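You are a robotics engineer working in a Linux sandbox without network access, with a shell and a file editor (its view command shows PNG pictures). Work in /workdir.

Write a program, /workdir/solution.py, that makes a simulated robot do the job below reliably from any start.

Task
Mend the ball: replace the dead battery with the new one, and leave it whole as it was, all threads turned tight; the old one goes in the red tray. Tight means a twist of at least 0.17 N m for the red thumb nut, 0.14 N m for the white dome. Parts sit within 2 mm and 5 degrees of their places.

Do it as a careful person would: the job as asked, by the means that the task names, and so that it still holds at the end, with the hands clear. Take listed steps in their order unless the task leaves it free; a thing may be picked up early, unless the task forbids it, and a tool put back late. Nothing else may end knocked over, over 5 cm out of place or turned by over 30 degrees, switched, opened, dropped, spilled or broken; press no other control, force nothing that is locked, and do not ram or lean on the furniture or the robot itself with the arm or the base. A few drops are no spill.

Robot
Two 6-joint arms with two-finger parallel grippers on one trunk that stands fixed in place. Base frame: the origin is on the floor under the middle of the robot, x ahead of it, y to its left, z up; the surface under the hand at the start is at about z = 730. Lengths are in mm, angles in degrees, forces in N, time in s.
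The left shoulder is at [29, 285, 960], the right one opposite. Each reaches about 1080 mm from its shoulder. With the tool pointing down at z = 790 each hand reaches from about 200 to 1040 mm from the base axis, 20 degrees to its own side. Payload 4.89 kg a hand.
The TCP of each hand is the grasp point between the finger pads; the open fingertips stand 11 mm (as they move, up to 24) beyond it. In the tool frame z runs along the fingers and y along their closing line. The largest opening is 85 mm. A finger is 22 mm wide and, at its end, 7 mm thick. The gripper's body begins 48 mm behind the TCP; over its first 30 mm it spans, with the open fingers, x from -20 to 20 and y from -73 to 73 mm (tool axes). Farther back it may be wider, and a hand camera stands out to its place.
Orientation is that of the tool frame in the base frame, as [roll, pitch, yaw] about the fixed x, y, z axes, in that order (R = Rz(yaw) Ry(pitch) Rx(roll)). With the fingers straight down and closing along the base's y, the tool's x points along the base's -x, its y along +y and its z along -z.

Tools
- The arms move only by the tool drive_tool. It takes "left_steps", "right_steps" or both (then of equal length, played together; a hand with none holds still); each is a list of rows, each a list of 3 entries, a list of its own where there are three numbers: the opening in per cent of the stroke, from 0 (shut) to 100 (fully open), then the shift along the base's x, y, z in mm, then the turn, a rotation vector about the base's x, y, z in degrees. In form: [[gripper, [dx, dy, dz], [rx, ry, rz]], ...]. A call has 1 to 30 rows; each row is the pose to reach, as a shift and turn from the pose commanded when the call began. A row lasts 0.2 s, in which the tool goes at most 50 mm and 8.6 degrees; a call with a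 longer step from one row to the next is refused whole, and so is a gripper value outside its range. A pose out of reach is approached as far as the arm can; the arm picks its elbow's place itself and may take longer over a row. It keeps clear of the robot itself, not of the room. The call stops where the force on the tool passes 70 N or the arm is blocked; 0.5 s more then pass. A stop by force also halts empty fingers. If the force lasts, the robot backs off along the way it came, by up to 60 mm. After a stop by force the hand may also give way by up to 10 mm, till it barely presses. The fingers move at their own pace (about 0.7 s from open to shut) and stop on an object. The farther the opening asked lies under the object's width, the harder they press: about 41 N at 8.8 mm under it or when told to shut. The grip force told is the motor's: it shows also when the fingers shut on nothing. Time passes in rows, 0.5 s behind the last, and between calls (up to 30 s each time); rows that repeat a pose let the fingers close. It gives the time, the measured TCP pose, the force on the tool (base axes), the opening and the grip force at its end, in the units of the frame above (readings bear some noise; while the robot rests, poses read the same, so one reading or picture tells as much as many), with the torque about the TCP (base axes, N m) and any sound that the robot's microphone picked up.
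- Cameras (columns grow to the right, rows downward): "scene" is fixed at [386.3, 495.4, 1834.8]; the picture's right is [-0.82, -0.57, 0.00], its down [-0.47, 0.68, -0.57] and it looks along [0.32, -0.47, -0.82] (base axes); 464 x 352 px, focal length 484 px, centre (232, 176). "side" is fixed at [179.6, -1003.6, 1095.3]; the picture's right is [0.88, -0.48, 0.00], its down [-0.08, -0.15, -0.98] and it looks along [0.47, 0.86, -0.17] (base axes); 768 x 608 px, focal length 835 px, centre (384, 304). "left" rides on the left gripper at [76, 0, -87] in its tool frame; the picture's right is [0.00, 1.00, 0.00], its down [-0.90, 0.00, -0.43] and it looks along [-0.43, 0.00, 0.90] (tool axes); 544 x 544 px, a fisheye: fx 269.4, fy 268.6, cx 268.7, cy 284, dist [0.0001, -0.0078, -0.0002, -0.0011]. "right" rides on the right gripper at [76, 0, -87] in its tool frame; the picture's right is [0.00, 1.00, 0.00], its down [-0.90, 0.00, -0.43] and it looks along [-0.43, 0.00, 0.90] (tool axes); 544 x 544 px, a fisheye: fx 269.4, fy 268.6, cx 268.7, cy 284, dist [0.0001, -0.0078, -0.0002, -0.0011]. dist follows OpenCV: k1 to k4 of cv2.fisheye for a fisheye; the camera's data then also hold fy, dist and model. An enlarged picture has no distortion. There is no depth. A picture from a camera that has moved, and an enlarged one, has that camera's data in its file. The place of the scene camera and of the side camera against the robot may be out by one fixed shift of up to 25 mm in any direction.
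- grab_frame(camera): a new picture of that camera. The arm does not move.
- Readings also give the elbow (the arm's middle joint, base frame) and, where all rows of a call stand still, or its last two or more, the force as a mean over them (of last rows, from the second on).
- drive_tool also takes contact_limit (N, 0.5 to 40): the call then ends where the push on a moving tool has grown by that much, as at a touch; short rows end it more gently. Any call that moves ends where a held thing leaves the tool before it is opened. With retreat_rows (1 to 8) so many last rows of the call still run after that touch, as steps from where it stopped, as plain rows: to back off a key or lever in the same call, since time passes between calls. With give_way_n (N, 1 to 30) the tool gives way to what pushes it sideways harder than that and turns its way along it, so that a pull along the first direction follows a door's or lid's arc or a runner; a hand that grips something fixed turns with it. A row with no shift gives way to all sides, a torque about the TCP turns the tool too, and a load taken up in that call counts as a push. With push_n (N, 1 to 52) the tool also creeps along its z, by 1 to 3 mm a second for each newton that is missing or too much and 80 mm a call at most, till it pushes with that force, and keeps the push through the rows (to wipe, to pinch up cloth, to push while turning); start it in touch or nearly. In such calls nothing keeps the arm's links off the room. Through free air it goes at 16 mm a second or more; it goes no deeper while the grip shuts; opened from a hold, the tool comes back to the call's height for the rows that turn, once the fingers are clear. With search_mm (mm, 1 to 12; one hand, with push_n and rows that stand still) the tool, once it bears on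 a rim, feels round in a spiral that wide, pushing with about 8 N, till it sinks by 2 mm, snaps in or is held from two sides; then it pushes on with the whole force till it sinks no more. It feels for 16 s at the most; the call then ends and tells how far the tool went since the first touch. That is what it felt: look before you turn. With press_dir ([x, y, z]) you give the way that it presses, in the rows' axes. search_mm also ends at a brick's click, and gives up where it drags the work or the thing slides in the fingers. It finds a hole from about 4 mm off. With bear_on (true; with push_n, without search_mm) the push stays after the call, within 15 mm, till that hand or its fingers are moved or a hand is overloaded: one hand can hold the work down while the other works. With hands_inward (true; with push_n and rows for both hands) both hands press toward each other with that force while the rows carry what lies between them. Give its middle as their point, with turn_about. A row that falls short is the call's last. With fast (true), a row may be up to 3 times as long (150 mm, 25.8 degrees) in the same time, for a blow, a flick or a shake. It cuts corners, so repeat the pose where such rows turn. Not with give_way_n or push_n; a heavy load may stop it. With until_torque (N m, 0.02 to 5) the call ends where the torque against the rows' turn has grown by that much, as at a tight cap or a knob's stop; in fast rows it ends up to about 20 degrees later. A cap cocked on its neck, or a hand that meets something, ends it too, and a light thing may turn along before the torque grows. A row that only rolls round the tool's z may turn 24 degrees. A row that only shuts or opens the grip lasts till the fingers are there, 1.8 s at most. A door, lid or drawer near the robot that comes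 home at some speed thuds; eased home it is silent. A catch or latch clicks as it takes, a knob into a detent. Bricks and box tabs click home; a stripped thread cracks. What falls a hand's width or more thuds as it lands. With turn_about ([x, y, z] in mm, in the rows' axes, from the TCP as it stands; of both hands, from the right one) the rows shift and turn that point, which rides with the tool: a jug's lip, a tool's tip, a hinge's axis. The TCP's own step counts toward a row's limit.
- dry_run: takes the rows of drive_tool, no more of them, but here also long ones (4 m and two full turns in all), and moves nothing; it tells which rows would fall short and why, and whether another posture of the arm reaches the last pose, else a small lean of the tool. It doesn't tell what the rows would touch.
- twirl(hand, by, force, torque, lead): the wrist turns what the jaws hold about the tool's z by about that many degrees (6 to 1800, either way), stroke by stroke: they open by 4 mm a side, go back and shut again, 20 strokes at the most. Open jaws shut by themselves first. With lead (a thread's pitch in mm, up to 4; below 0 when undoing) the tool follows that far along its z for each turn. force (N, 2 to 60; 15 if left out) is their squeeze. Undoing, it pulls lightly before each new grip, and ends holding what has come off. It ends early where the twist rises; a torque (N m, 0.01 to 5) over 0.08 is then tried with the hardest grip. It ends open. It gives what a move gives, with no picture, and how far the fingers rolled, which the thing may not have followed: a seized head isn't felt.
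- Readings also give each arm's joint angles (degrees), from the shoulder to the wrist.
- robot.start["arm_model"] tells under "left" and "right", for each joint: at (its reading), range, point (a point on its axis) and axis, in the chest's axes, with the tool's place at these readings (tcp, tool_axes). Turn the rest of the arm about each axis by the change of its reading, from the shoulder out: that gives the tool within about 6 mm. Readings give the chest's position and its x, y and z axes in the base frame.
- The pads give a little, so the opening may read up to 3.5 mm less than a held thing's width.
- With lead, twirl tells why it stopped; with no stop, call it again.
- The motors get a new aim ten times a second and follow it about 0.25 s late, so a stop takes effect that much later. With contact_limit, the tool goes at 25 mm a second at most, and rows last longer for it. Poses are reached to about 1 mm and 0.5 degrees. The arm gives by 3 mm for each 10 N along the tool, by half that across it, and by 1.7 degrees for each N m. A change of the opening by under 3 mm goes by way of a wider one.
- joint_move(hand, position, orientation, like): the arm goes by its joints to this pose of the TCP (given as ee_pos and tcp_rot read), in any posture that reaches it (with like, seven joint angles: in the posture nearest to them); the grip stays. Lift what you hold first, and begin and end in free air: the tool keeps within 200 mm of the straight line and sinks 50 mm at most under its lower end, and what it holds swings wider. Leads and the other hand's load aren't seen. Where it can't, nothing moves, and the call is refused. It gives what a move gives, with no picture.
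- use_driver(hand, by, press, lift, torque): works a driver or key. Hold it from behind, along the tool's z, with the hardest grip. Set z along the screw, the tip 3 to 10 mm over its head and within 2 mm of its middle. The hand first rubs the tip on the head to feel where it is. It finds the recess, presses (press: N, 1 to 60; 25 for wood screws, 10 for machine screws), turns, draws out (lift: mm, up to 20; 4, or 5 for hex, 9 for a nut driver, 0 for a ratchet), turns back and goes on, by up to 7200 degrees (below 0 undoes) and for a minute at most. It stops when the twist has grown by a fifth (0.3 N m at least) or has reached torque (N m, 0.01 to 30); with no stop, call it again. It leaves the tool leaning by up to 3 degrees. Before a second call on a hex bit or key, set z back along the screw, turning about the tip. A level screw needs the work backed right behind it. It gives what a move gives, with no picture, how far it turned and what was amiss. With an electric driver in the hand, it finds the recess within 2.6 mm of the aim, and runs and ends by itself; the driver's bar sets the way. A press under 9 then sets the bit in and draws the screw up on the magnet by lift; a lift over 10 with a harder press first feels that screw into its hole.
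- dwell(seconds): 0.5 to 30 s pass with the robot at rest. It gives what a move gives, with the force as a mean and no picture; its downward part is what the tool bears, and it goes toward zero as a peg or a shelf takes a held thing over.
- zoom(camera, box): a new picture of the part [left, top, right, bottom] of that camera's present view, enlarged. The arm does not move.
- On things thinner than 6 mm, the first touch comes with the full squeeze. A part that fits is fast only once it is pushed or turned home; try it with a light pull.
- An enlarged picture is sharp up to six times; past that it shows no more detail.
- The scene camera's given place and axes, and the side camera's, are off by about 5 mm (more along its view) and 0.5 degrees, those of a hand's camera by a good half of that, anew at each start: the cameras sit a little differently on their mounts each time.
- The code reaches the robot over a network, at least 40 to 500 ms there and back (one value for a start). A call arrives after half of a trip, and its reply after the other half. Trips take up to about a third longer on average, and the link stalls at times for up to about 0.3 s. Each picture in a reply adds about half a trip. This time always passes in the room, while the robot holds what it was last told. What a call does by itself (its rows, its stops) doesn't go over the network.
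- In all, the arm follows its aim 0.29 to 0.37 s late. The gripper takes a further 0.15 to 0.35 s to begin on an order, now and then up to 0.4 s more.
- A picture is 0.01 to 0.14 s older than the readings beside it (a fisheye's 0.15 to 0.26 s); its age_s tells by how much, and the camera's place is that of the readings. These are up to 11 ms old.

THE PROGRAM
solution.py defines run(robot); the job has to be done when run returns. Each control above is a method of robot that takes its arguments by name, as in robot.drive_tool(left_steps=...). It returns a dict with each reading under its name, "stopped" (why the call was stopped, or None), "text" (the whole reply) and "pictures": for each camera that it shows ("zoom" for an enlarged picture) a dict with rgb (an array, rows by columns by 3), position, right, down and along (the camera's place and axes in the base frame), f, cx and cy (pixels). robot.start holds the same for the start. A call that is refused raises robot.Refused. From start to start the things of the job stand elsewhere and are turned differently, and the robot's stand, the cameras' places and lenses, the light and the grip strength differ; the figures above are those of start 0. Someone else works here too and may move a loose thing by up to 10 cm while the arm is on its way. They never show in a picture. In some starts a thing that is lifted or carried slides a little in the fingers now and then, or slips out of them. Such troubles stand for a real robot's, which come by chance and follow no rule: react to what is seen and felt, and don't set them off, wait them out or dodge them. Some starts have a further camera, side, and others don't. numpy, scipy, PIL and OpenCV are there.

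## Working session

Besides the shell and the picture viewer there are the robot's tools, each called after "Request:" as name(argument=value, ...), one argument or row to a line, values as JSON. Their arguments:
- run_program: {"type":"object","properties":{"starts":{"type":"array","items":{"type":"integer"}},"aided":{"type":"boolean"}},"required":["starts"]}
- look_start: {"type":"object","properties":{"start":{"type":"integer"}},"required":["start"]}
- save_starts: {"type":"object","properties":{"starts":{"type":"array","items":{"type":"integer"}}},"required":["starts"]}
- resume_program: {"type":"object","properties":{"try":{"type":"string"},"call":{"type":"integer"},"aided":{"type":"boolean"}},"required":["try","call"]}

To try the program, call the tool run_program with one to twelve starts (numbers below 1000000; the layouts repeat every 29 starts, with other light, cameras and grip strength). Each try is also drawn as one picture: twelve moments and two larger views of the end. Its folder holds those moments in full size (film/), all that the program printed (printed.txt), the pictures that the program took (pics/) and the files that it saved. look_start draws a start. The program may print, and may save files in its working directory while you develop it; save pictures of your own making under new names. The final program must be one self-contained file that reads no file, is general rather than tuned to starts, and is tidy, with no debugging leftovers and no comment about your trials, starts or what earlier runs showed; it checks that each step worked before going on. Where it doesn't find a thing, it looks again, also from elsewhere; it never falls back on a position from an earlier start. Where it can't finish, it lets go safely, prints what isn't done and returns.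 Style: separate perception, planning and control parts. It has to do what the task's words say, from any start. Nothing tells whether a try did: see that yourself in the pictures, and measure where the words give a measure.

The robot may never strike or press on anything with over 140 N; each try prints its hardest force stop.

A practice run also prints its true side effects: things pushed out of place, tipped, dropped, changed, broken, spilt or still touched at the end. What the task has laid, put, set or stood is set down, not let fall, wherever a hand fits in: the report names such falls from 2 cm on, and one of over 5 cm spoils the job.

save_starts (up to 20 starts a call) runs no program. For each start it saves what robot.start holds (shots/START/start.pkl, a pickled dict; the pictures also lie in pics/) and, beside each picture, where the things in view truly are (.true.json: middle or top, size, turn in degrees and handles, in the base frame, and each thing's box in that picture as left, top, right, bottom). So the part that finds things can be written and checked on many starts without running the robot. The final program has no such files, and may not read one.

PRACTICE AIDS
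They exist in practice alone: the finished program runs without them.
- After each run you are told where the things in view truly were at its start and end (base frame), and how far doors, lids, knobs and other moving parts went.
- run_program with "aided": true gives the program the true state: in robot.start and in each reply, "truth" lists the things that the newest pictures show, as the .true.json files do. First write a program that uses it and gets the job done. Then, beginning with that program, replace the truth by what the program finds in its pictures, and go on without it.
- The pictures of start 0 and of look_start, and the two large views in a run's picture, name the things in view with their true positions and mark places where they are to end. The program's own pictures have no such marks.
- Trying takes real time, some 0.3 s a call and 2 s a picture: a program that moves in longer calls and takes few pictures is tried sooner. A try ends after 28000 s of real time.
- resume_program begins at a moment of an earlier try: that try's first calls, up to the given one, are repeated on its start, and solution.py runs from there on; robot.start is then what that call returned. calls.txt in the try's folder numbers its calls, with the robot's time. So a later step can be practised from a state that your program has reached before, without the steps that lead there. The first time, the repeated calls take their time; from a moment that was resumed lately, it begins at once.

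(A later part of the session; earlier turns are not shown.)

```bash
cd /workdir && wc -l src/*.py && cat src/e_control.py
```

```text
  102 src/a_geometry.py
  176 src/b_things.py
  346 src/c_perception.py
  334 src/d_planning.py
  546 src/e_control.py
 1504 total


# ======================================================================================= control

ATTEMPTS = 16
FOUND, STILL_THERE = 0.55, 0.45         # the least quality of a match
TIGHTER = 0.08                          # N m over the twist asked for
HEAVIEST = 2                            # N: more than any part weighs, less than the ball does
WIGGLES = ((0, 0, 0), (0, 0, 0), (0.9, 0, 0), (-0.9, 0, 0), (0, 0.9, 0), (0, -0.9, 0), (0, 0, 2), (0, 0, -2))

Step = namedtuple('Step', 'name thing is_done act')


class Mishap(Exception):
    """A step went wrong in a way that another attempt may mend."""


class GiveUp(Exception):
    """The job can't be finished."""


class Hidden(GiveUp):
    """A thing is in none of the pictures, or lies under another."""


class Hand:
    """Moves one hand, keeps track of what it holds and takes its camera's pictures."""

    def __init__(self, robot, side):
        self.robot, self.side, self.reading = robot, side, robot.start
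        self.arm = Arm(robot.start, side)
        self.stance, self.opening = self.arm.stance(self.tool), WIDE_OPEN      # as commanded
        self.load, self.grip, self.load_width = None, None, 0       # what it holds, and that thing's place in it
        self.lens, self.cast = robot.start['pictures'][side], np.zeros(2)
        axes = Rotation.from_matrix(np.transpose([self.lens[name] for name in ('right', 'down', 'along')]))
        self.mount = np.linalg.inv(self.tool) @ pose(self.lens['position'], axes.as_matrix())

    def read(self, name):
        return self.reading[f'{self.side}_{name}']

    @property
    def tool(self):
        return pose(self.read('ee_pos'), turn('xyz', self.read('tcp_rot')))

    @property
    def width(self):
        return self.read('gripper_width')

    @property
    def load_place(self):
        return self.tool @ self.grip

    def picture(self, data):
        return Picture(data, self.tool, self.mount, self.width, self.cast)

    def look(self):
        return self.picture(self.robot.grab_frame(camera=self.side)['pictures'][self.side])

    def zoom(self, place, radius):
        view = View(self.lens, self.tool, self.mount, self.width)
        half = np.clip(view.scale(middle(place)) * radius, 45, 250)
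        centre = np.clip(view.project(middle(place)), half, view.size - half)
        box = [int(edge) for edge in np.r_[centre - half, centre + half]]
        return self.picture(self.robot.zoom(camera=self.side, box=box)['pictures']['zoom'])

    def follow(self, stances, step, **guard):
        """Drives through stances; True if the touch that it was to feel for ended the move."""
        rows = self.arm.rows([self.stance, *stances], step)
        rows += rows[-1:] * 2
        while rows:
            leg = list(itertools.takewhile(lambda row: np.abs(row - self.stance)[3:].sum() < 150, rows[:30]))
            if self.drive(leg, guard):
                return True
            rows = self.arm.rows([self.stance, *rows[len(leg):]], step)
        self.stance = 0.8 * self.stance + 0.2 * self.arm.stance(self.tool)
        return False

    def drive(self, leg, guard):
        start, back = self.stance, tool_at(self.stance)[:3, :3].T
        steps = [[min(100, 100 * self.opening / WIDE_OPEN), (row - start)[:3].tolist(),
                  Rotation.from_matrix(tool_at(row)[:3, :3] @ back).as_rotvec(degrees=True).tolist()] for row in leg]
        self.reading = self.robot.drive_tool(**{f'{self.side}_steps': steps}, **guard)
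        stop, self.stance = self.reading['stopped'], leg[-1]
        touched = bool(stop) and 'as much as was asked' in stop
        if touched:
            way = self.stance - start
            self.stance = start + way * ((middle(self.tool) - start[:3]) @ way[:3]) / max(way[:3] @ way[:3], 1e-6)
        elif stop or np.abs(self.arm.stance(self.tool) - self.stance).max() > 4:        # the arm didn't get there
            self.stance = self.arm.stance(self.tool)
        if self.load and (self.width < self.load_width - 6 or 'left the tool' in (stop or '')):
            lost, self.load = self.load, None
            raise Mishap(f'the {lost.name} slipped out')
        if stop and not touched:
            raise Mishap(stop)
        return touched

    def move(self, tool, step=10, **guard):
        return self.follow([self.arm.stance(tool)], step, **guard)

    def shift(self, way, step=10, **guard):
        return self.follow([self.stance + np.r_[way, 0, 0, 0]], step, **guard)

    def open_to(self, opening):
        self.opening = min(opening, WIDE_OPEN)
        self.follow([self.stance], 10)

    def weigh(self):
        self.reading = self.robot.dwell(seconds=1)
        return -self.read('ft_force')[2]

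    def hold(self, thing, grip):
        self.load, self.grip, self.load_width = thing, grip, self.width

    def twirl(self, **options):
        """Turns what is between the fingers till the robot tells of a stop; gives that, or '' if none comes."""
        for _ in range(5):
            self.reading = self.robot.twirl(hand=self.side, **options)
            self.stance = self.arm.stance(self.tool)
            self.opening = 0 if self.read('grip_force') > 5 else self.width
            if self.reading['stopped']:
                break
        return self.reading['stopped'] or ''


class Worker:
    """Finds, takes and puts down things, with either hand."""

    def __init__(self, robot):
        self.hands = [Hand(robot, side) for side in ('left', 'right')]
        self.scene = None

    # ----- getting about

    def hand_for(self, *places):
        """The hand that works on the ball if it reaches all the places, else the one that reaches them best."""
        def slack(hand):
            return min(hand.arm.slack(middle(place) + 50 * UP) for place in places)

        return self.hands[0] if slack(self.hands[0]) > 0 else max(self.hands, key=slack)

    def travel(self, hand, stance, opening=None):
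        """Takes a hand to a stance, over all that is in the way, once the other hand is out of it."""
        for other in self.hands:
            if other is not hand and gap(other.stance, other.arm.rest) > 10 and stance is not hand.arm.rest:
                self.travel(other, other.arm.rest, WIDE_OPEN)
        body = hand_body(max(hand.width, opening or 0))
        if hand.load:
            body, heights = np.r_[body, apply(hand.grip, hand.load.bulk)], self.scene.obstacles(without=hand.load)
            hand.follow(self.scene.route(hand.stance, stance, body, 12, np.maximum(heights, 25), 12), 12)
            return
        route = self.scene.route(hand.stance, stance, body, 15, self.scene.headroom(), 30)
        if opening is not None and opening != hand.opening:
            hand.follow(route[:1], 20)
            hand.opening = opening
        hand.follow(route, 30)

    # ----- looking

    def find_ball(self):
        for x, y in ((620, 170), (540, 250), (700, 200)):
            pictures = []
            for hand in self.hands:
                hand.follow([np.array([x, y * hand.arm.sense, TABLE_Z + 350, 0, -30, 0])], 35)
                hand.cast = hand.cast + colour_cast(hand.look())
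                pictures.append(hand.look())
            dome = spot_dome(pictures, TABLE_Z + DOME.seat[2])
            if dome is not None:
                break
        else:
            raise GiveUp('the ball is nowhere to be seen')
        self.scene = Scene(raised(dome, -DOME.seat[2]))
        self.scene.places[DOME] = dome
        for hand, picture in zip(self.hands, pictures):
            self.scene.note(picture)
            hand.follow([hand.arm.rest], 35)
        self.hands.sort(key=lambda hand: -hand.arm.slack(middle(dome)))
        return pictures

    def calibrate(self):
        """Finds how each camera sits on its hand, and just where the ball stands, from the dome's knob."""
        for hand in self.hands:
            knob, pictures = raised(self.scene.seat(DOME), 30), []
            for swing, back, height in ((115, 0, 50), (60, -40, 60), (0, 0, 110), (-60, 50, 50), (-115, 0, 50)):
                heading = hand.arm.bearing(middle(knob)) + swing
                self.travel(hand, self.scene.over(hand.arm, middle(knob), heading, back, height), WIDE_OPEN)
                pictures.append(hand.zoom(knob, 40))
                if abs(swing) > 90:
                    self.glance(hand)
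            first = hand is self.hands[0]
            if first:
                self.feel_knob(hand, self.fit_knob(pictures, (10, 10, 3)).place)
            match = self.fit_knob(pictures, (5, 5, 0.1) if first else (0.3, 0.3, 0.1))
            hand.mount = hand.mount @ nudged(np.eye(4), match.mount_change)
            if first:
                self.scene.ball = raised(match.place, -DOME.seat[2])
                self.scene.places[DOME] = match.place

    def fit_knob(self, pictures, spread):
        match = fit(KNOB, pictures, self.scene.seat(DOME), np.r_[spread, 0.01, 0.01, 0.01],
                    reaches=(12, 10, 7, 4, 2, 1.5), calibrate=True)
        if match.quality < STILL_THERE:
            raise GiveUp("the dome's knob can't be made out")
        return match

    def feel_knob(self, hand, dome):
        """Takes the ball's height from a light touch of the shut fingers on the knob."""
        top = DOME.solid[:, 2].max() + fingertip(0)
        self.travel(hand, np.r_[middle(dome) + UP * (top + 10), 0, 0, hand.stance[5]], 0)
        if not hand.shift(-25 * UP, 0.8, contact_limit=2.5):
            raise GiveUp("the dome's knob isn't where it was seen")
        self.scene.ball = pose(np.r_[dome[:2, 3], hand.tool[2, 3] - top - DOME.seat[2]])

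    def glance(self, hand):
        if hand.load:
            self.scene.places[hand.load] = hand.load_place
        picture = hand.look()
        self.scene.note(picture)
        return picture

    def inspect(self, thing, rough, rank):
        """The thing's place, measured from two sides, or None if it isn't near the rough one."""
        hand, pictures = self.hand_for(rough), []
        for stance in self.scene.views(hand.arm, thing, rough, rank):
            self.travel(hand, stance, WIDE_OPEN)
            pictures.append(hand.zoom(rough, 1.1 * thing.radius + 18))
        match = measure(thing, pictures, rough, self.scene.ball)
        return match.place if match.quality > FOUND else None

    def lookouts(self):
        """Wide pictures of the table, from ever more places."""
        yield self.glance(max(self.hands, key=lambda hand: gap(hand.stance, hand.arm.rest)))
        for ahead, left, swing in ((0, 0, 0), (-60, 150, 0), (-60, -150, 0), (0, 120, -90), (0, -120, 90),
                                   (-120, 0, 150), (20, 250, 0), (20, -250, 0)):
            target = middle(self.scene.ball) + (ahead, left, 0)
            hand = self.hand_for(pose(target))
            self.travel(hand, self.scene.over(hand.arm, target, swing, 0, 240), WIDE_OPEN)
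            yield self.glance(hand)

    def locate(self, thing):
        """The thing's place: looks where it was last, then all over the table."""
        def candidates():
            if thing in self.scene.places:
                yield self.scene.places[thing]
            for picture in self.lookouts():
                yield from list(filter(self.scene.is_near, sightings(thing, picture, self.scene.ball)))[:2]

        for rank, rough in enumerate(candidates()):
            self.scene.places[thing] = rough
            place = self.inspect(thing, rough, rank)
            if place is not None:
                self.scene.places[thing] = place
                return place
            del self.scene.places[thing]
        raise Hidden(f'the {thing.name} is nowhere to be seen')

    def confirm(self, hand, thing, place):
        match = fit(visible(thing, place, self.scene.ball), [hand.zoom(place, thing.radius + 18)], place, RESTING)
        if match.quality < STILL_THERE or gap(middle(match.place), middle(place)) > 5:
            raise Mishap(f"the {thing.name} isn't where it was")

    def gauge(self, hand):
        """Measures how the load sits between the fingers."""
        thing, place = hand.load, hand.load_place
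        picture, spread = hand.zoom(place, thing.radius + 15), IN_HAND * (1, 1, 1, 1, thing.lean_shows, 1)
        match = fit(thing, [picture], place, spread, hand.tool[:3, :3])
        if match.quality < STILL_THERE:
            raise Mishap(f'the {thing.name} has shifted in the fingers')
        hand.grip = np.linalg.inv(hand.tool) @ match.place

    # ----- taking and putting down

    def plan_grasp(self, hand, thing, place, goal=None):
        if self.scene.is_under_deck(thing, place):
            raise Hidden(f'the {thing.name} lies under the deck')
        grasp = self.scene.best_grasp(hand.arm, thing, place, goal)
        if hand.arm.tool_slack(grasp.tool) < 0:
            raise GiveUp(f'the {thing.name} is out of reach')
        return grasp

    def enclose(self, hand, thing, place, grasp):
        """Brings the open fingers round a thing, seeing on the way that it is still there."""
        self.travel(hand, hand.arm.stance(self.scene.approach(thing, grasp)), grasp.width + thing.grip_slack)
        self.confirm(hand, thing, place)
        if hand.move(grasp.tool, 3, contact_limit=6):
            self.back_out(hand, thing, grasp, f'the fingers met something on their way round the {thing.name}')
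        self.confirm(hand, thing, place)

    def back_out(self, hand, thing, grasp, reason):
        """Leaves a grasp that has failed, and shuns it from now on."""
        self.scene.failed_grasps.append(grasp.tool)
        hand.open_to(grasp.width + thing.grip_slack)
        hand.move(self.scene.approach(thing, grasp), 4)
        raise Mishap(reason)

    def pick(self, hand, thing, place, grasp):
        self.enclose(hand, thing, place, grasp)
        hand.open_to(0)
        if abs(hand.width - grasp.width + 1) > 3.5:
            self.back_out(hand, thing, grasp, f'the fingers missed the {thing.name}')
        self.lift(hand, thing, place, grasp)

    def lift(self, hand, thing, place, grasp):
        """Draws a gripped thing off its place; puts it back if it is caught or brings the ball along."""
        hand.hold(thing, np.linalg.inv(grasp.tool) @ place)
        start, way = hand.stance, UP if self.scene.is_in_ball(place) else -grasp.tool[:3, 2]
        if hand.shift(thing.entry * way, 3, contact_limit=12) or hand.weigh() > HEAVIEST:
            hand.follow([start], 1.5)
            self.let_go(hand)
            self.back_out(hand, thing, grasp, f'the {thing.name} is caught')

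    def carry(self, hand, goals, height):
        """Holds the load so high over whichever of the goals suits the hand best, and gives that goal."""
        heights, to_tool = self.scene.obstacles(without=hand.load) + 2, np.linalg.inv(hand.grip)
        body = hand_body(hand.load_width + hand.load.grip_slack)
        goal = min(goals, key=lambda goal: hand.arm.strain(goal @ to_tool)
                   + self.scene.touching(goal @ to_tool, body, heights))
        self.travel(hand, hand.arm.stance(raised(goal, height) @ to_tool))
        return goal

    def lower(self, hand, goal, height):
        """Lowers the load from so high over its goal till it touches; gives how far over the goal that is."""
        self.gauge(hand)
        to_tool = np.linalg.inv(hand.grip)
        hand.move(raised(goal, height) @ to_tool, 4)
        hand.move(raised(goal, -8) @ to_tool, 1.2, contact_limit=4)
        return hand.load_place[2, 3] - goal[2, 3]

    def let_go(self, hand):
        thing, hand.load = hand.load, None
        self.scene.places[thing] = hand.load_place
        hand.open_to(hand.load_width + thing.grip_slack)

    def put_down(self, hand, places):
        if not places:
            raise GiveUp(f'there is no room for the {hand.load.name}')
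        self.lower(hand, self.carry(hand, places, 15), 12)
        self.let_go(hand)

    def park(self, hand, arms):
        """Sets the load down on a free part of the table that the arms reach."""
        self.glance(hand)
        self.put_down(hand, self.scene.parking(hand.load, hand.load_place, arms))

    def recover(self):
        """After a mishap: puts down whatever is still held, by feel alone."""
        for hand in self.hands:
            if hand.load:
                try:
                    self.glance(hand)
                    places = self.scene.parking(hand.load, hand.load_place, [hand.arm])
                    if places:
                        self.carry(hand, places, 35)
                    hand.shift((self.scene.table_z - hand.stance[2]) * UP, 1.5, contact_limit=4)
                    self.let_go(hand)
                except Mishap as mishap:
                    print(f'While putting down: {mishap}.')

    def set_upright(self, thing, place):
        """Rolls a fallen thing a quarter turn toward upright, or first moves it to where there is room for that."""
        hand, heights = max(self.hands, key=lambda hand: hand.arm.slack(middle(place))), self.scene.obstacles(thing)
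        roll = min(quarter_rolls(thing, place), key=lambda roll: self.scene.roll_effort(hand.arm, roll, heights))
        if not self.scene.lies_level(thing, place) or self.scene.roll_effort(hand.arm, roll, heights) > 5:
            self.pick(hand, thing, place, self.plan_grasp(hand, thing, place))
            self.glance(hand)
            self.put_down(hand, self.scene.rolling_places(thing, hand.load_place, hand.arm))
            return
        self.pick(hand, thing, place, Grasp(roll.before, roll.width))
        hand.follow([hand.arm.stance(raised(tool, 24)) for tool in (roll.before, roll.after)], 8)
        hand.move(raised(roll.after, 8), 4)
        hand.move(raised(roll.after, -4), 0.8, contact_limit=3)
        self.let_go(hand)


class Job(Worker):
    """The steps of the job, each tried till it is seen to be done."""

    def __init__(self, robot):
        super().__init__(robot)
        self.tightened = set()
        self.removals = {thing: Step(f'take off the {thing.name}', thing, self.is_off, self.take_off)
                         for thing in (DOME, NUT, DECK)}
        self.fittings = {thing: Step(f'fit the {thing.name}', thing, self.is_fitted, self.put_in)
                         for thing in (NEW_BATTERY, DECK, NUT, DOME)}
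        discard = Step('put the dead battery in the tray', DEAD_BATTERY, self.is_in_tray, self.put_in_tray)
        self.to_do = [*self.removals.values(), discard, *self.fittings.values(),
                      discard._replace(name='see that the dead battery lies in the tray')]

    def mend(self):
        self.survey()
        self.take_step()
        self.look_inside()
        while self.to_do:
            try:
                self.take_step()
            except Hidden:
                if self.to_do[0].thing is not NUT or not self.scene.has_deck_on:
                    raise
                print('The nut may lie under the deck, so that comes off.')
                refit = [] if self.fittings[DECK] in self.to_do else [self.fittings[DECK]]
                self.to_do[:0] = [self.removals[DECK], self.removals[NUT], *refit]

    def survey(self):
        pictures = self.find_ball()
        for thing, picture in itertools.product((TRAY, NEW_BATTERY), pictures):
            for rough in filter(self.scene.is_near, sightings(thing, picture, self.scene.ball)):
                self.scene.places.setdefault(thing, rough)
        self.calibrate()
        for thing in (TRAY, NEW_BATTERY):
            self.locate(thing)

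    def look_inside(self):
        """Finds how the open ball is turned, and so where its parts are."""
        self.scene.places[DECK] = self.scene.seat(DECK)
        self.scene.turn_ball_to(self.locate(DECK))
        self.scene.places.update({thing: self.scene.seat(thing) for thing in (NUT, DEAD_BATTERY)})

    def take_step(self):
        _, thing, is_done, act = self.to_do[0]
        for attempts_left in range(ATTEMPTS, -1, -1):
            try:
                place = self.locate(thing)
                if is_done(thing, place):
                    del self.to_do[0]
                    return
                if attempts_left:
                    act(thing, place)
            except Mishap as mishap:
                print(f'Trying again: {mishap}.')
                self.recover()
        raise GiveUp(f'all attempts with the {thing.name} failed')

    # ----- what is seen to be done

    def is_off(self, thing, place):
        return self.scene.lies_free(thing, place)

    def is_on_thread(self, thing, place):
        height = place[2, 3] - self.scene.seat(thing)[2, 3]
        return bool(thing.pitch) and self.scene.off_axis(place) < 3 and tilt_of(place) < 8 \
            and -2 < height < thing.travel + 2.5

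    def is_seated(self, thing, place):
        error = np.linalg.inv(self.scene.seat(thing)) @ place
        return (np.abs(middle(error)) < (2, 2, 1.6)).all() and tilt_of(error) < 4 \
            and (thing.is_round or abs(yaw_of(error)) < 4)

    def is_fitted(self, thing, place):
        return self.is_seated(thing, place) and (not thing.pitch or thing in self.tightened)

    def is_in_tray(self, thing, place):
        if self.scene.is_in_ball(place):
            return False
        points = apply(np.linalg.inv(self.locate(TRAY)) @ place, thing.solid)
        inside = (np.abs(points) < TRAY.solid.max(axis=0))[:, :2].all()
        return inside and self.scene.lies_level(thing, place, TRAY_FLOOR)

    # ----- the steps

    def take_off(self, thing, place):
        if thing is DECK and self.is_seated(thing, place):
            self.scene.turn_ball_to(place)
        hand = self.hand_for(place)
        grasp = self.plan_grasp(hand, thing, place)
        if self.is_on_thread(thing, place):
            self.enclose(hand, thing, place, grasp)
            if 'come off' not in hand.twirl(by=-1440, force=30, lead=-thing.pitch):
                self.back_out(hand, thing, grasp, f"the {thing.name} didn't come off its thread")
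            self.lift(hand, thing, place, grasp)
        else:
            self.pick(hand, thing, place, grasp)
        self.park(hand, [hand.arm])

    def fetch(self, thing, place, goal):
        """Gives the hand that holds a thing squarely and reaches its goal; or moves the thing on, and gives None."""
        hand = self.hand_for(place, goal)
        direct = min(hand.arm.slack(middle(end) + 50 * UP) for end in (place, goal)) > 0
        hand = hand if direct else self.hand_for(place)
        grasp = self.plan_grasp(hand, thing, place, goal if direct else None)
        self.pick(hand, thing, place, grasp)
        if direct and not grasp.oddness:
            return hand
        self.park(hand, [hand.arm] if direct else [other.arm for other in self.hands])
        return None

    def put_in_tray(self, thing, place):
        tray = self.scene.places[TRAY]
        lying = turn('z', yaw_of(tray) - yaw_of(place)) @ levelled(thing, place)[:3, :3]
        goal = resting_on(thing, pose(middle(tray), lying), self.scene.table_z + TRAY_FLOOR)
        hand = self.fetch(thing, place, goal)
        if hand:
            goal = self.carry(hand, spun(goal, (0, 180)), 40)
            self.confirm(hand, TRAY, tray)
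            self.lower(hand, goal, 12)
            self.let_go(hand)

    def put_in(self, thing, place):
        if thing in self.tightened:         # tight but not home: the thread is crossed
            self.tightened.remove(thing)
            self.take_off(thing, place)
        elif self.is_on_thread(thing, place):
            self.tighten(thing, place)
        elif tilt_of(place) > 45 and not thing.handle:
            self.set_upright(thing, place)
        else:
            self.insert(thing, place)

    def insert(self, thing, place):
        seat = raised(self.scene.seat(thing), thing.travel)
        hand = self.fetch(thing, place, seat)
        if hand:
            seat = self.carry(hand, spun(seat, ALL_ROUND if thing.is_round else (0,)), thing.entry + 6)
            for x, y, yaw in WIGGLES:
                if self.lower(hand, seat @ pose((x, y, 0), turn('z', yaw)), thing.entry) < 2:
                    self.let_go(hand)
                    return
                hand.move(raised(seat, thing.entry) @ np.linalg.inv(hand.grip), 3)
            raise Mishap(f"the {thing.name} doesn't go in")

    def tighten(self, thing, place):
        hand = self.hand_for(place)
        place = pose(np.r_[self.scene.ball[:2, 3], place[2, 3]])
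        grasp = self.plan_grasp(hand, thing, place)
        self.enclose(hand, thing, place, grasp)
        stop = hand.twirl(by=1440, force=20, lead=thing.pitch, torque=thing.tight + TIGHTER)
        hand.open_to(grasp.width + thing.grip_slack)
        self.scene.places[thing] = self.scene.seat(thing)
        if 'torque asked for' not in stop:
            raise Mishap(f"the {thing.name} didn't come tight")
        self.tightened.add(thing)

    def finish(self):
        """Lets go of what is held and takes the hands clear."""
        if self.scene:
            self.recover()
            for hand in sorted(self.hands, key=lambda hand: -gap(hand.stance, hand.arm.rest)):
                self.travel(hand, hand.arm.rest, WIDE_OPEN)


def run(robot):
    job = Job(robot)
    for part in (job.mend, job.finish):
        try:
            part()
        except (GiveUp, Mishap, robot.Refused) as trouble:
            print(f'Stopped: {trouble}.')
    print('Not done: ' + ', '.join(step.name for step in job.to_do) + '.' if job.to_do else 'The ball is mended.')
```

```bash
cd /workdir && cat src/a_geometry.py src/b_things.py
```

```text
"""Mends the ball: takes off dome, nut and deck, swaps the battery and puts everything back tight.

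The file has five parts: geometry, what is known of the things, perception, planning and control.
Lengths are in mm, angles in degrees. A pose or place is a 4 x 4 matrix.
"""
import itertools
from collections import namedtuple
from dataclasses import dataclass, replace

import cv2
import numpy as np
from scipy import ndimage
from scipy.optimize import least_squares
from scipy.spatial.transform import Rotation


# ====================================================================================== geometry

LEVEL = np.eye(3)
UP = np.array([0.0, 0.0, 1.0])


def pose(position=(0, 0, 0), rotation=LEVEL):
    matrix = np.eye(4)
    matrix[:3, :3], matrix[:3, 3] = rotation, position
    return matrix


def turn(axes, angles):
    return Rotation.from_euler(axes, angles, degrees=True).as_matrix()


def apply(frame, points):
    return np.asarray(points, float) @ frame[:3, :3].T + frame[:3, 3]


def nudged(frame, change, axes=LEVEL):
    """The pose shifted along and turned about the given axes by six numbers."""
    twist = Rotation.from_rotvec(axes @ change[3:], degrees=True).as_matrix()
    return pose(frame[:3, 3] + axes @ change[:3], twist @ frame[:3, :3])


def raised(frame, height):
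    return pose(UP * height) @ frame


def middle(frame):
    return frame[:3, 3]


def wrap(angle):
    return (angle + 180) % 360 - 180


def yaw_of(frame):
    return np.degrees(np.arctan2(frame[1, 0], frame[0, 0]))


def tilt_of(frame):
    return np.degrees(np.arccos(np.clip(frame[2, 2], -1, 1)))


def gap(a, b):
    """The level distance between points."""
    return np.linalg.norm(np.asarray(a)[..., :2] - np.asarray(b)[..., :2], axis=-1)


def ring(radius, z, count=48):
    angle = np.arange(count) * 2 * np.pi / count
    return np.c_[radius * np.cos(angle), radius * np.sin(angle), np.full(count, float(z))]


def lattice(xs, ys, zs):
    return np.array(list(itertools.product(xs, ys, zs)), float)


def span(low, high):
    """Numbers from low to high, at most 5 apart."""
    return np.linspace(low, high, int(np.ceil((high - low) / 5)) + 1)


def block(low, high):
    return lattice(*map(span, low, high))


def cylinder(radius, low, high):
    return np.concatenate([ring(r, z, 4 * int(r / 3 + 1)) for r in span(0, radius) for z in span(low, high)])


def rounded_box(size, radius):
    bulge = lattice(*[(0, 1, 2)] * 3)[1:]
    bulge *= radius / np.linalg.norm(bulge, axis=1, keepdims=True)
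    return (lattice(*[(-1, 1)] * 3)[:, None] * (np.array(size) / 2 - radius + bulge)).reshape(-1, 3)


def rounded_plate(size, radius, z):
    return (lattice((-1, 1), (-1, 1), (0,))[:, None] * np.r_[np.array(size) / 2 - radius, 0]
            + ring(radius, z, 16)).reshape(-1, 3)


def ramp(value, low, high):
    return np.clip((value - low) / (high - low), 0, 1)


# ==================================================================================== the things
# A look gives each pixel of a picture a number that is high on the thing and low around it.

TABLE_Z = 730
TABLE_TINT = (-0.18, 0.14)


def greenness(picture):
    return np.minimum(-picture.red - 1.1 * picture.blue, -1.5 * picture.red)


def redness(picture):
    return picture.red - 1.8 * np.abs(picture.blue - np.clip(picture.blue, 0, 0.25))


def green(picture):
    return ramp(greenness(picture), 0.1, 0.55)


def not_green(picture):
    return 1 - ramp(greenness(picture), 0.3, 0.9)


def red(picture):
    return ramp(redness(picture), 0.05, 0.5)


def deep_red(picture):
    return 1.5 * ramp(redness(picture), 0.3, 1.1)


def bore(picture):
    return 0.5 * dark(picture) - deep_red(picture)


def purple(picture):
    return ramp(np.minimum(picture.red + 0.9 * picture.blue, 1.5 * picture.blue), 0.1, 0.55)


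def not_purple(picture):
    return 1 - purple(picture)


def blue(picture):
    return ramp(np.minimum(-picture.red, picture.blue), 0.2, 0.44)


def not_blue(picture):
    return 1 - blue(picture)


def gold(picture):
    return 2 * (picture.red - picture.blue)


def paper(picture):
    return 2 * picture.red


def dark(picture):
    return -2 * np.log(picture.light + 40)


def white(picture):
    warmth = np.clip(picture.red - picture.blue, -0.4, 0.2)
    return 2.5 * warmth + 0.6 * np.log(picture.light) - 3 * np.maximum(picture.red - 0.2, 0)


def table_top(picture):
    off_red, off_blue = picture.red - TABLE_TINT[0], picture.blue - TABLE_TINT[1]
    tinted = (np.abs(off_blue - off_red - 0.03) < 0.13) & (np.abs(off_blue + off_red) < 0.12) & (picture.light > 45)
    return tinted | (picture.glare & (picture.blue - picture.red > 0.07))


Outline = namedtuple('Outline', 'corners look face', defaults=[0])     # a convex shape; face 1: on top, -1: below
Mark = namedtuple('Mark', 'points plain_points normal look')            # a patch on a face, and one beside it


@dataclass(frozen=True, eq=False)
class Thing:
    """A thing's make-up, in its own frame: the origin in its middle, z up."""
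    name: str
    solid: np.ndarray               # points all through it
    outlines: tuple                 # the first is that of its coloured bulk
    is_round: bool = False
    attitudes: tuple = (LEVEL,)     # the ways it can lie that have different outlines
    twins: tuple = (LEVEL,)         # turns that keep its outlines, told apart by its marks
    marks: tuple = ()
    seat: tuple = (0, 0, 0)         # its middle in the ball's frame, whose origin is on the table
    entry: float = 0                # how far over its seat it is clear of what guides it
    sunk: float = 0                 # how much of its height its seat hides
    handle: float = 0               # the width of the round boss to take it by, if it has one
    grip_depth: float = 0           # how far the fingertips go below its top
    grip_slack: float = 0           # how much wider the fingers open for it
    lean_shows: float = 1           # how well one picture shows its lean, from 0 to 1
    pitch: float = 0                # of its thread
    travel: float = 0               # of its thread
    tight: float = 0                # the twist asked for, N m

    @property
    def radius(self):
        return np.linalg.norm(self.solid[:, :2], axis=1).max()

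    @property
    def bulk(self):
        """Points all through the box round the thing."""
        return lattice(*np.linspace(self.solid.min(axis=0), self.solid.max(axis=0), 7).T)


def battery(name, colour, not_colour, sticker, **rest):
    outlines = (Outline(rounded_box((63, 15.9, 28.1), 3.5), colour),
                Outline(rounded_plate(sticker, 0.1, 14), not_colour, 1),
                Outline(rounded_plate((40.4, 7.2), 0.1, -14), not_colour, -1))
    attitudes = tuple(turn('xy', angles) for angles in itertools.product((0, 45, 90, 135), (0, 25, -25, 55, -55)))
    return Thing(name, block((-31.5, -8, -14), (31.5, 8, 14)), outlines, attitudes=attitudes,
                 seat=(0, -28, 75), entry=16, sunk=7.5, grip_depth=10.5, grip_slack=7, **rest)


KNOB_OUTLINE = Outline(np.r_[ring(15.6, 37), ring(15.6, 21.4)], dark)
SHELL = np.concatenate([ring(60 * np.cos(angle), 60 * np.sin(angle) - 36.3, 72)
                        for angle in np.radians(np.arange(0, 76, 5))])
DECK_CUT = np.array([np.inf, 38.2, np.inf])
DECK_PLATE = np.clip(ring(44.1, -6.6, 24), -DECK_CUT, DECK_CUT)
DECK_SOLID = np.r_[np.clip(cylinder(44.1, -8, -6.6), -DECK_CUT, DECK_CUT), cylinder(9, -8, 8),
                   block((-19, 14, -6), (19, 35, -1)), block((-12, -34, -6), (12, -14, -1))]
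TRAY_BLOCK = block((-60, -42.5, -14), (60, 42.5, 14))
BIG_BOARD = Mark(lattice((-18, -17, 17, 18), range(20, 31, 2), (-5,)),
                 lattice((-18, -17, 17, 18), range(-30, -19, 2), (-6.6,)), UP, not_blue)
CONTACT_PADS = Mark(lattice((-18, -16, -14, 14, 16, 18), (-2, 0, 2), (-14,)),
                    lattice(range(-8, 9, 2), (-2, 0, 2), (-14,)), -UP, gold)
SIDE_LABEL = Mark(lattice(range(10, 25, 2), (-8,), range(-2, 9, 2)),
                  lattice(range(-10, 5, 2), (-8,), range(-2, 9, 2)), (0, -1, 0), paper)

KNOB = Thing('knob', KNOB_OUTLINE.corners, (KNOB_OUTLINE,), is_round=True)
DOME = Thing('white dome', np.r_[ring(60.5, -37), SHELL, cylinder(16, 22, 37)], (KNOB_OUTLINE, Outline(SHELL, white)),
             is_round=True, attitudes=(LEVEL, *(turn('xz', (lean, way)) for lean, step in ((20, 60), (40, 36), (60, 30))
                                                for way in range(0, 360, step))),
             seat=(0, 0, 106), entry=14, handle=32, grip_depth=13.5, grip_slack=18, pitch=3, travel=3, tight=0.14)
NUT = Thing('red thumb nut', np.r_[cylinder(12.5, -2, 6), ring(6.5, -6)],
            (Outline(np.r_[ring(12.25, 6.1), ring(12.25, -2)], red),
             Outline(ring(12.2, 6.1), deep_red, 1), Outline(ring(3.35, 6.1), bore, 1),
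             Outline(ring(12.2, -2), deep_red, -1), Outline(ring(3.35, -6), bore, -1)),
            is_round=True, attitudes=tuple(turn('x', angle) for angle in range(0, 360, 30)), seat=(0, 0, 112),
            entry=14, grip_depth=9.5, grip_slack=10, lean_shows=0.1, pitch=1, travel=6, tight=0.17)
DECK = Thing('deck', DECK_SOLID,
             (Outline(DECK_PLATE, blue), *(Outline(ring(2.2, -6.6) + (x, 0, 0), not_blue) for x in (-35, 35))),
             attitudes=(LEVEL, *(turn(axis, angle) for axis in 'xy' for angle in (20, -20, 45, -45))),
             twins=(LEVEL, turn('z', 180)), marks=(BIG_BOARD,),
             seat=(0, 0, 98), entry=29, handle=18, grip_depth=11.5, grip_slack=16)
DEAD_BATTERY = battery('dead battery', purple, not_purple, (39.6, 9.6))
NEW_BATTERY = battery('new battery', green, not_green, (40.4, 7.2), marks=(CONTACT_PADS, SIDE_LABEL),
                      twins=(LEVEL, turn('z', 180), turn('x', 180), turn('y', 180)))
TRAY = Thing('red tray', TRAY_BLOCK[(np.abs(TRAY_BLOCK[:, :2]) > (54, 37)).any(axis=1) | (TRAY_BLOCK[:, 2] < -9)],
             (Outline(np.r_[rounded_plate((120, 85), 10, 13.5), rounded_plate((112, 77), 8, -13)], red),))

OPEN_BALL = np.r_[block((-70, -70, 6), (70, 70, 6)), ring(65, 40, 72),                     # plate and stand
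                  cylinder(54, 61, 61), ring(54.5, 69, 72), ring(60.5, 69, 72),            # floor and rim
                  block((-36, -38, 69), (36, -18, 69)), cylinder(17, 68, 88) + (0, 28.5, 0),      # cradle and motor
                  cylinder(4.5, 61, 90), cylinder(3, 90, 114),                             # stud
                  cylinder(4.5, 61, 96) + (35, 0, 0), cylinder(4.5, 61, 96) - (35, 0, 0)]  # posts
BALL_STEPS = ((100, 8), (63, 74), (47, 102), (15, 118))     # radii and heights that hold it, with deck and nut
BOWL_RADIUS, BOWL_FLOOR = 60, 61
TRAY_FLOOR = 4


def fingertip(opening):
    """How far the fingertips stand beyond the grasp point."""
    return np.interp(opening, (17, 34, 60, 85), (24.2, 23.0, 18.9, 10.9))


def finger_span(opening, back):
    """How far the outside of a finger is from the tool's axis, so far behind the fingertip."""
    flare = np.interp(back, (0, 8, 33, 48, 70, 100), (8, 13, 13.5, 32, 45, 60))
    return np.minimum(opening / 2 + flare, 74)
```

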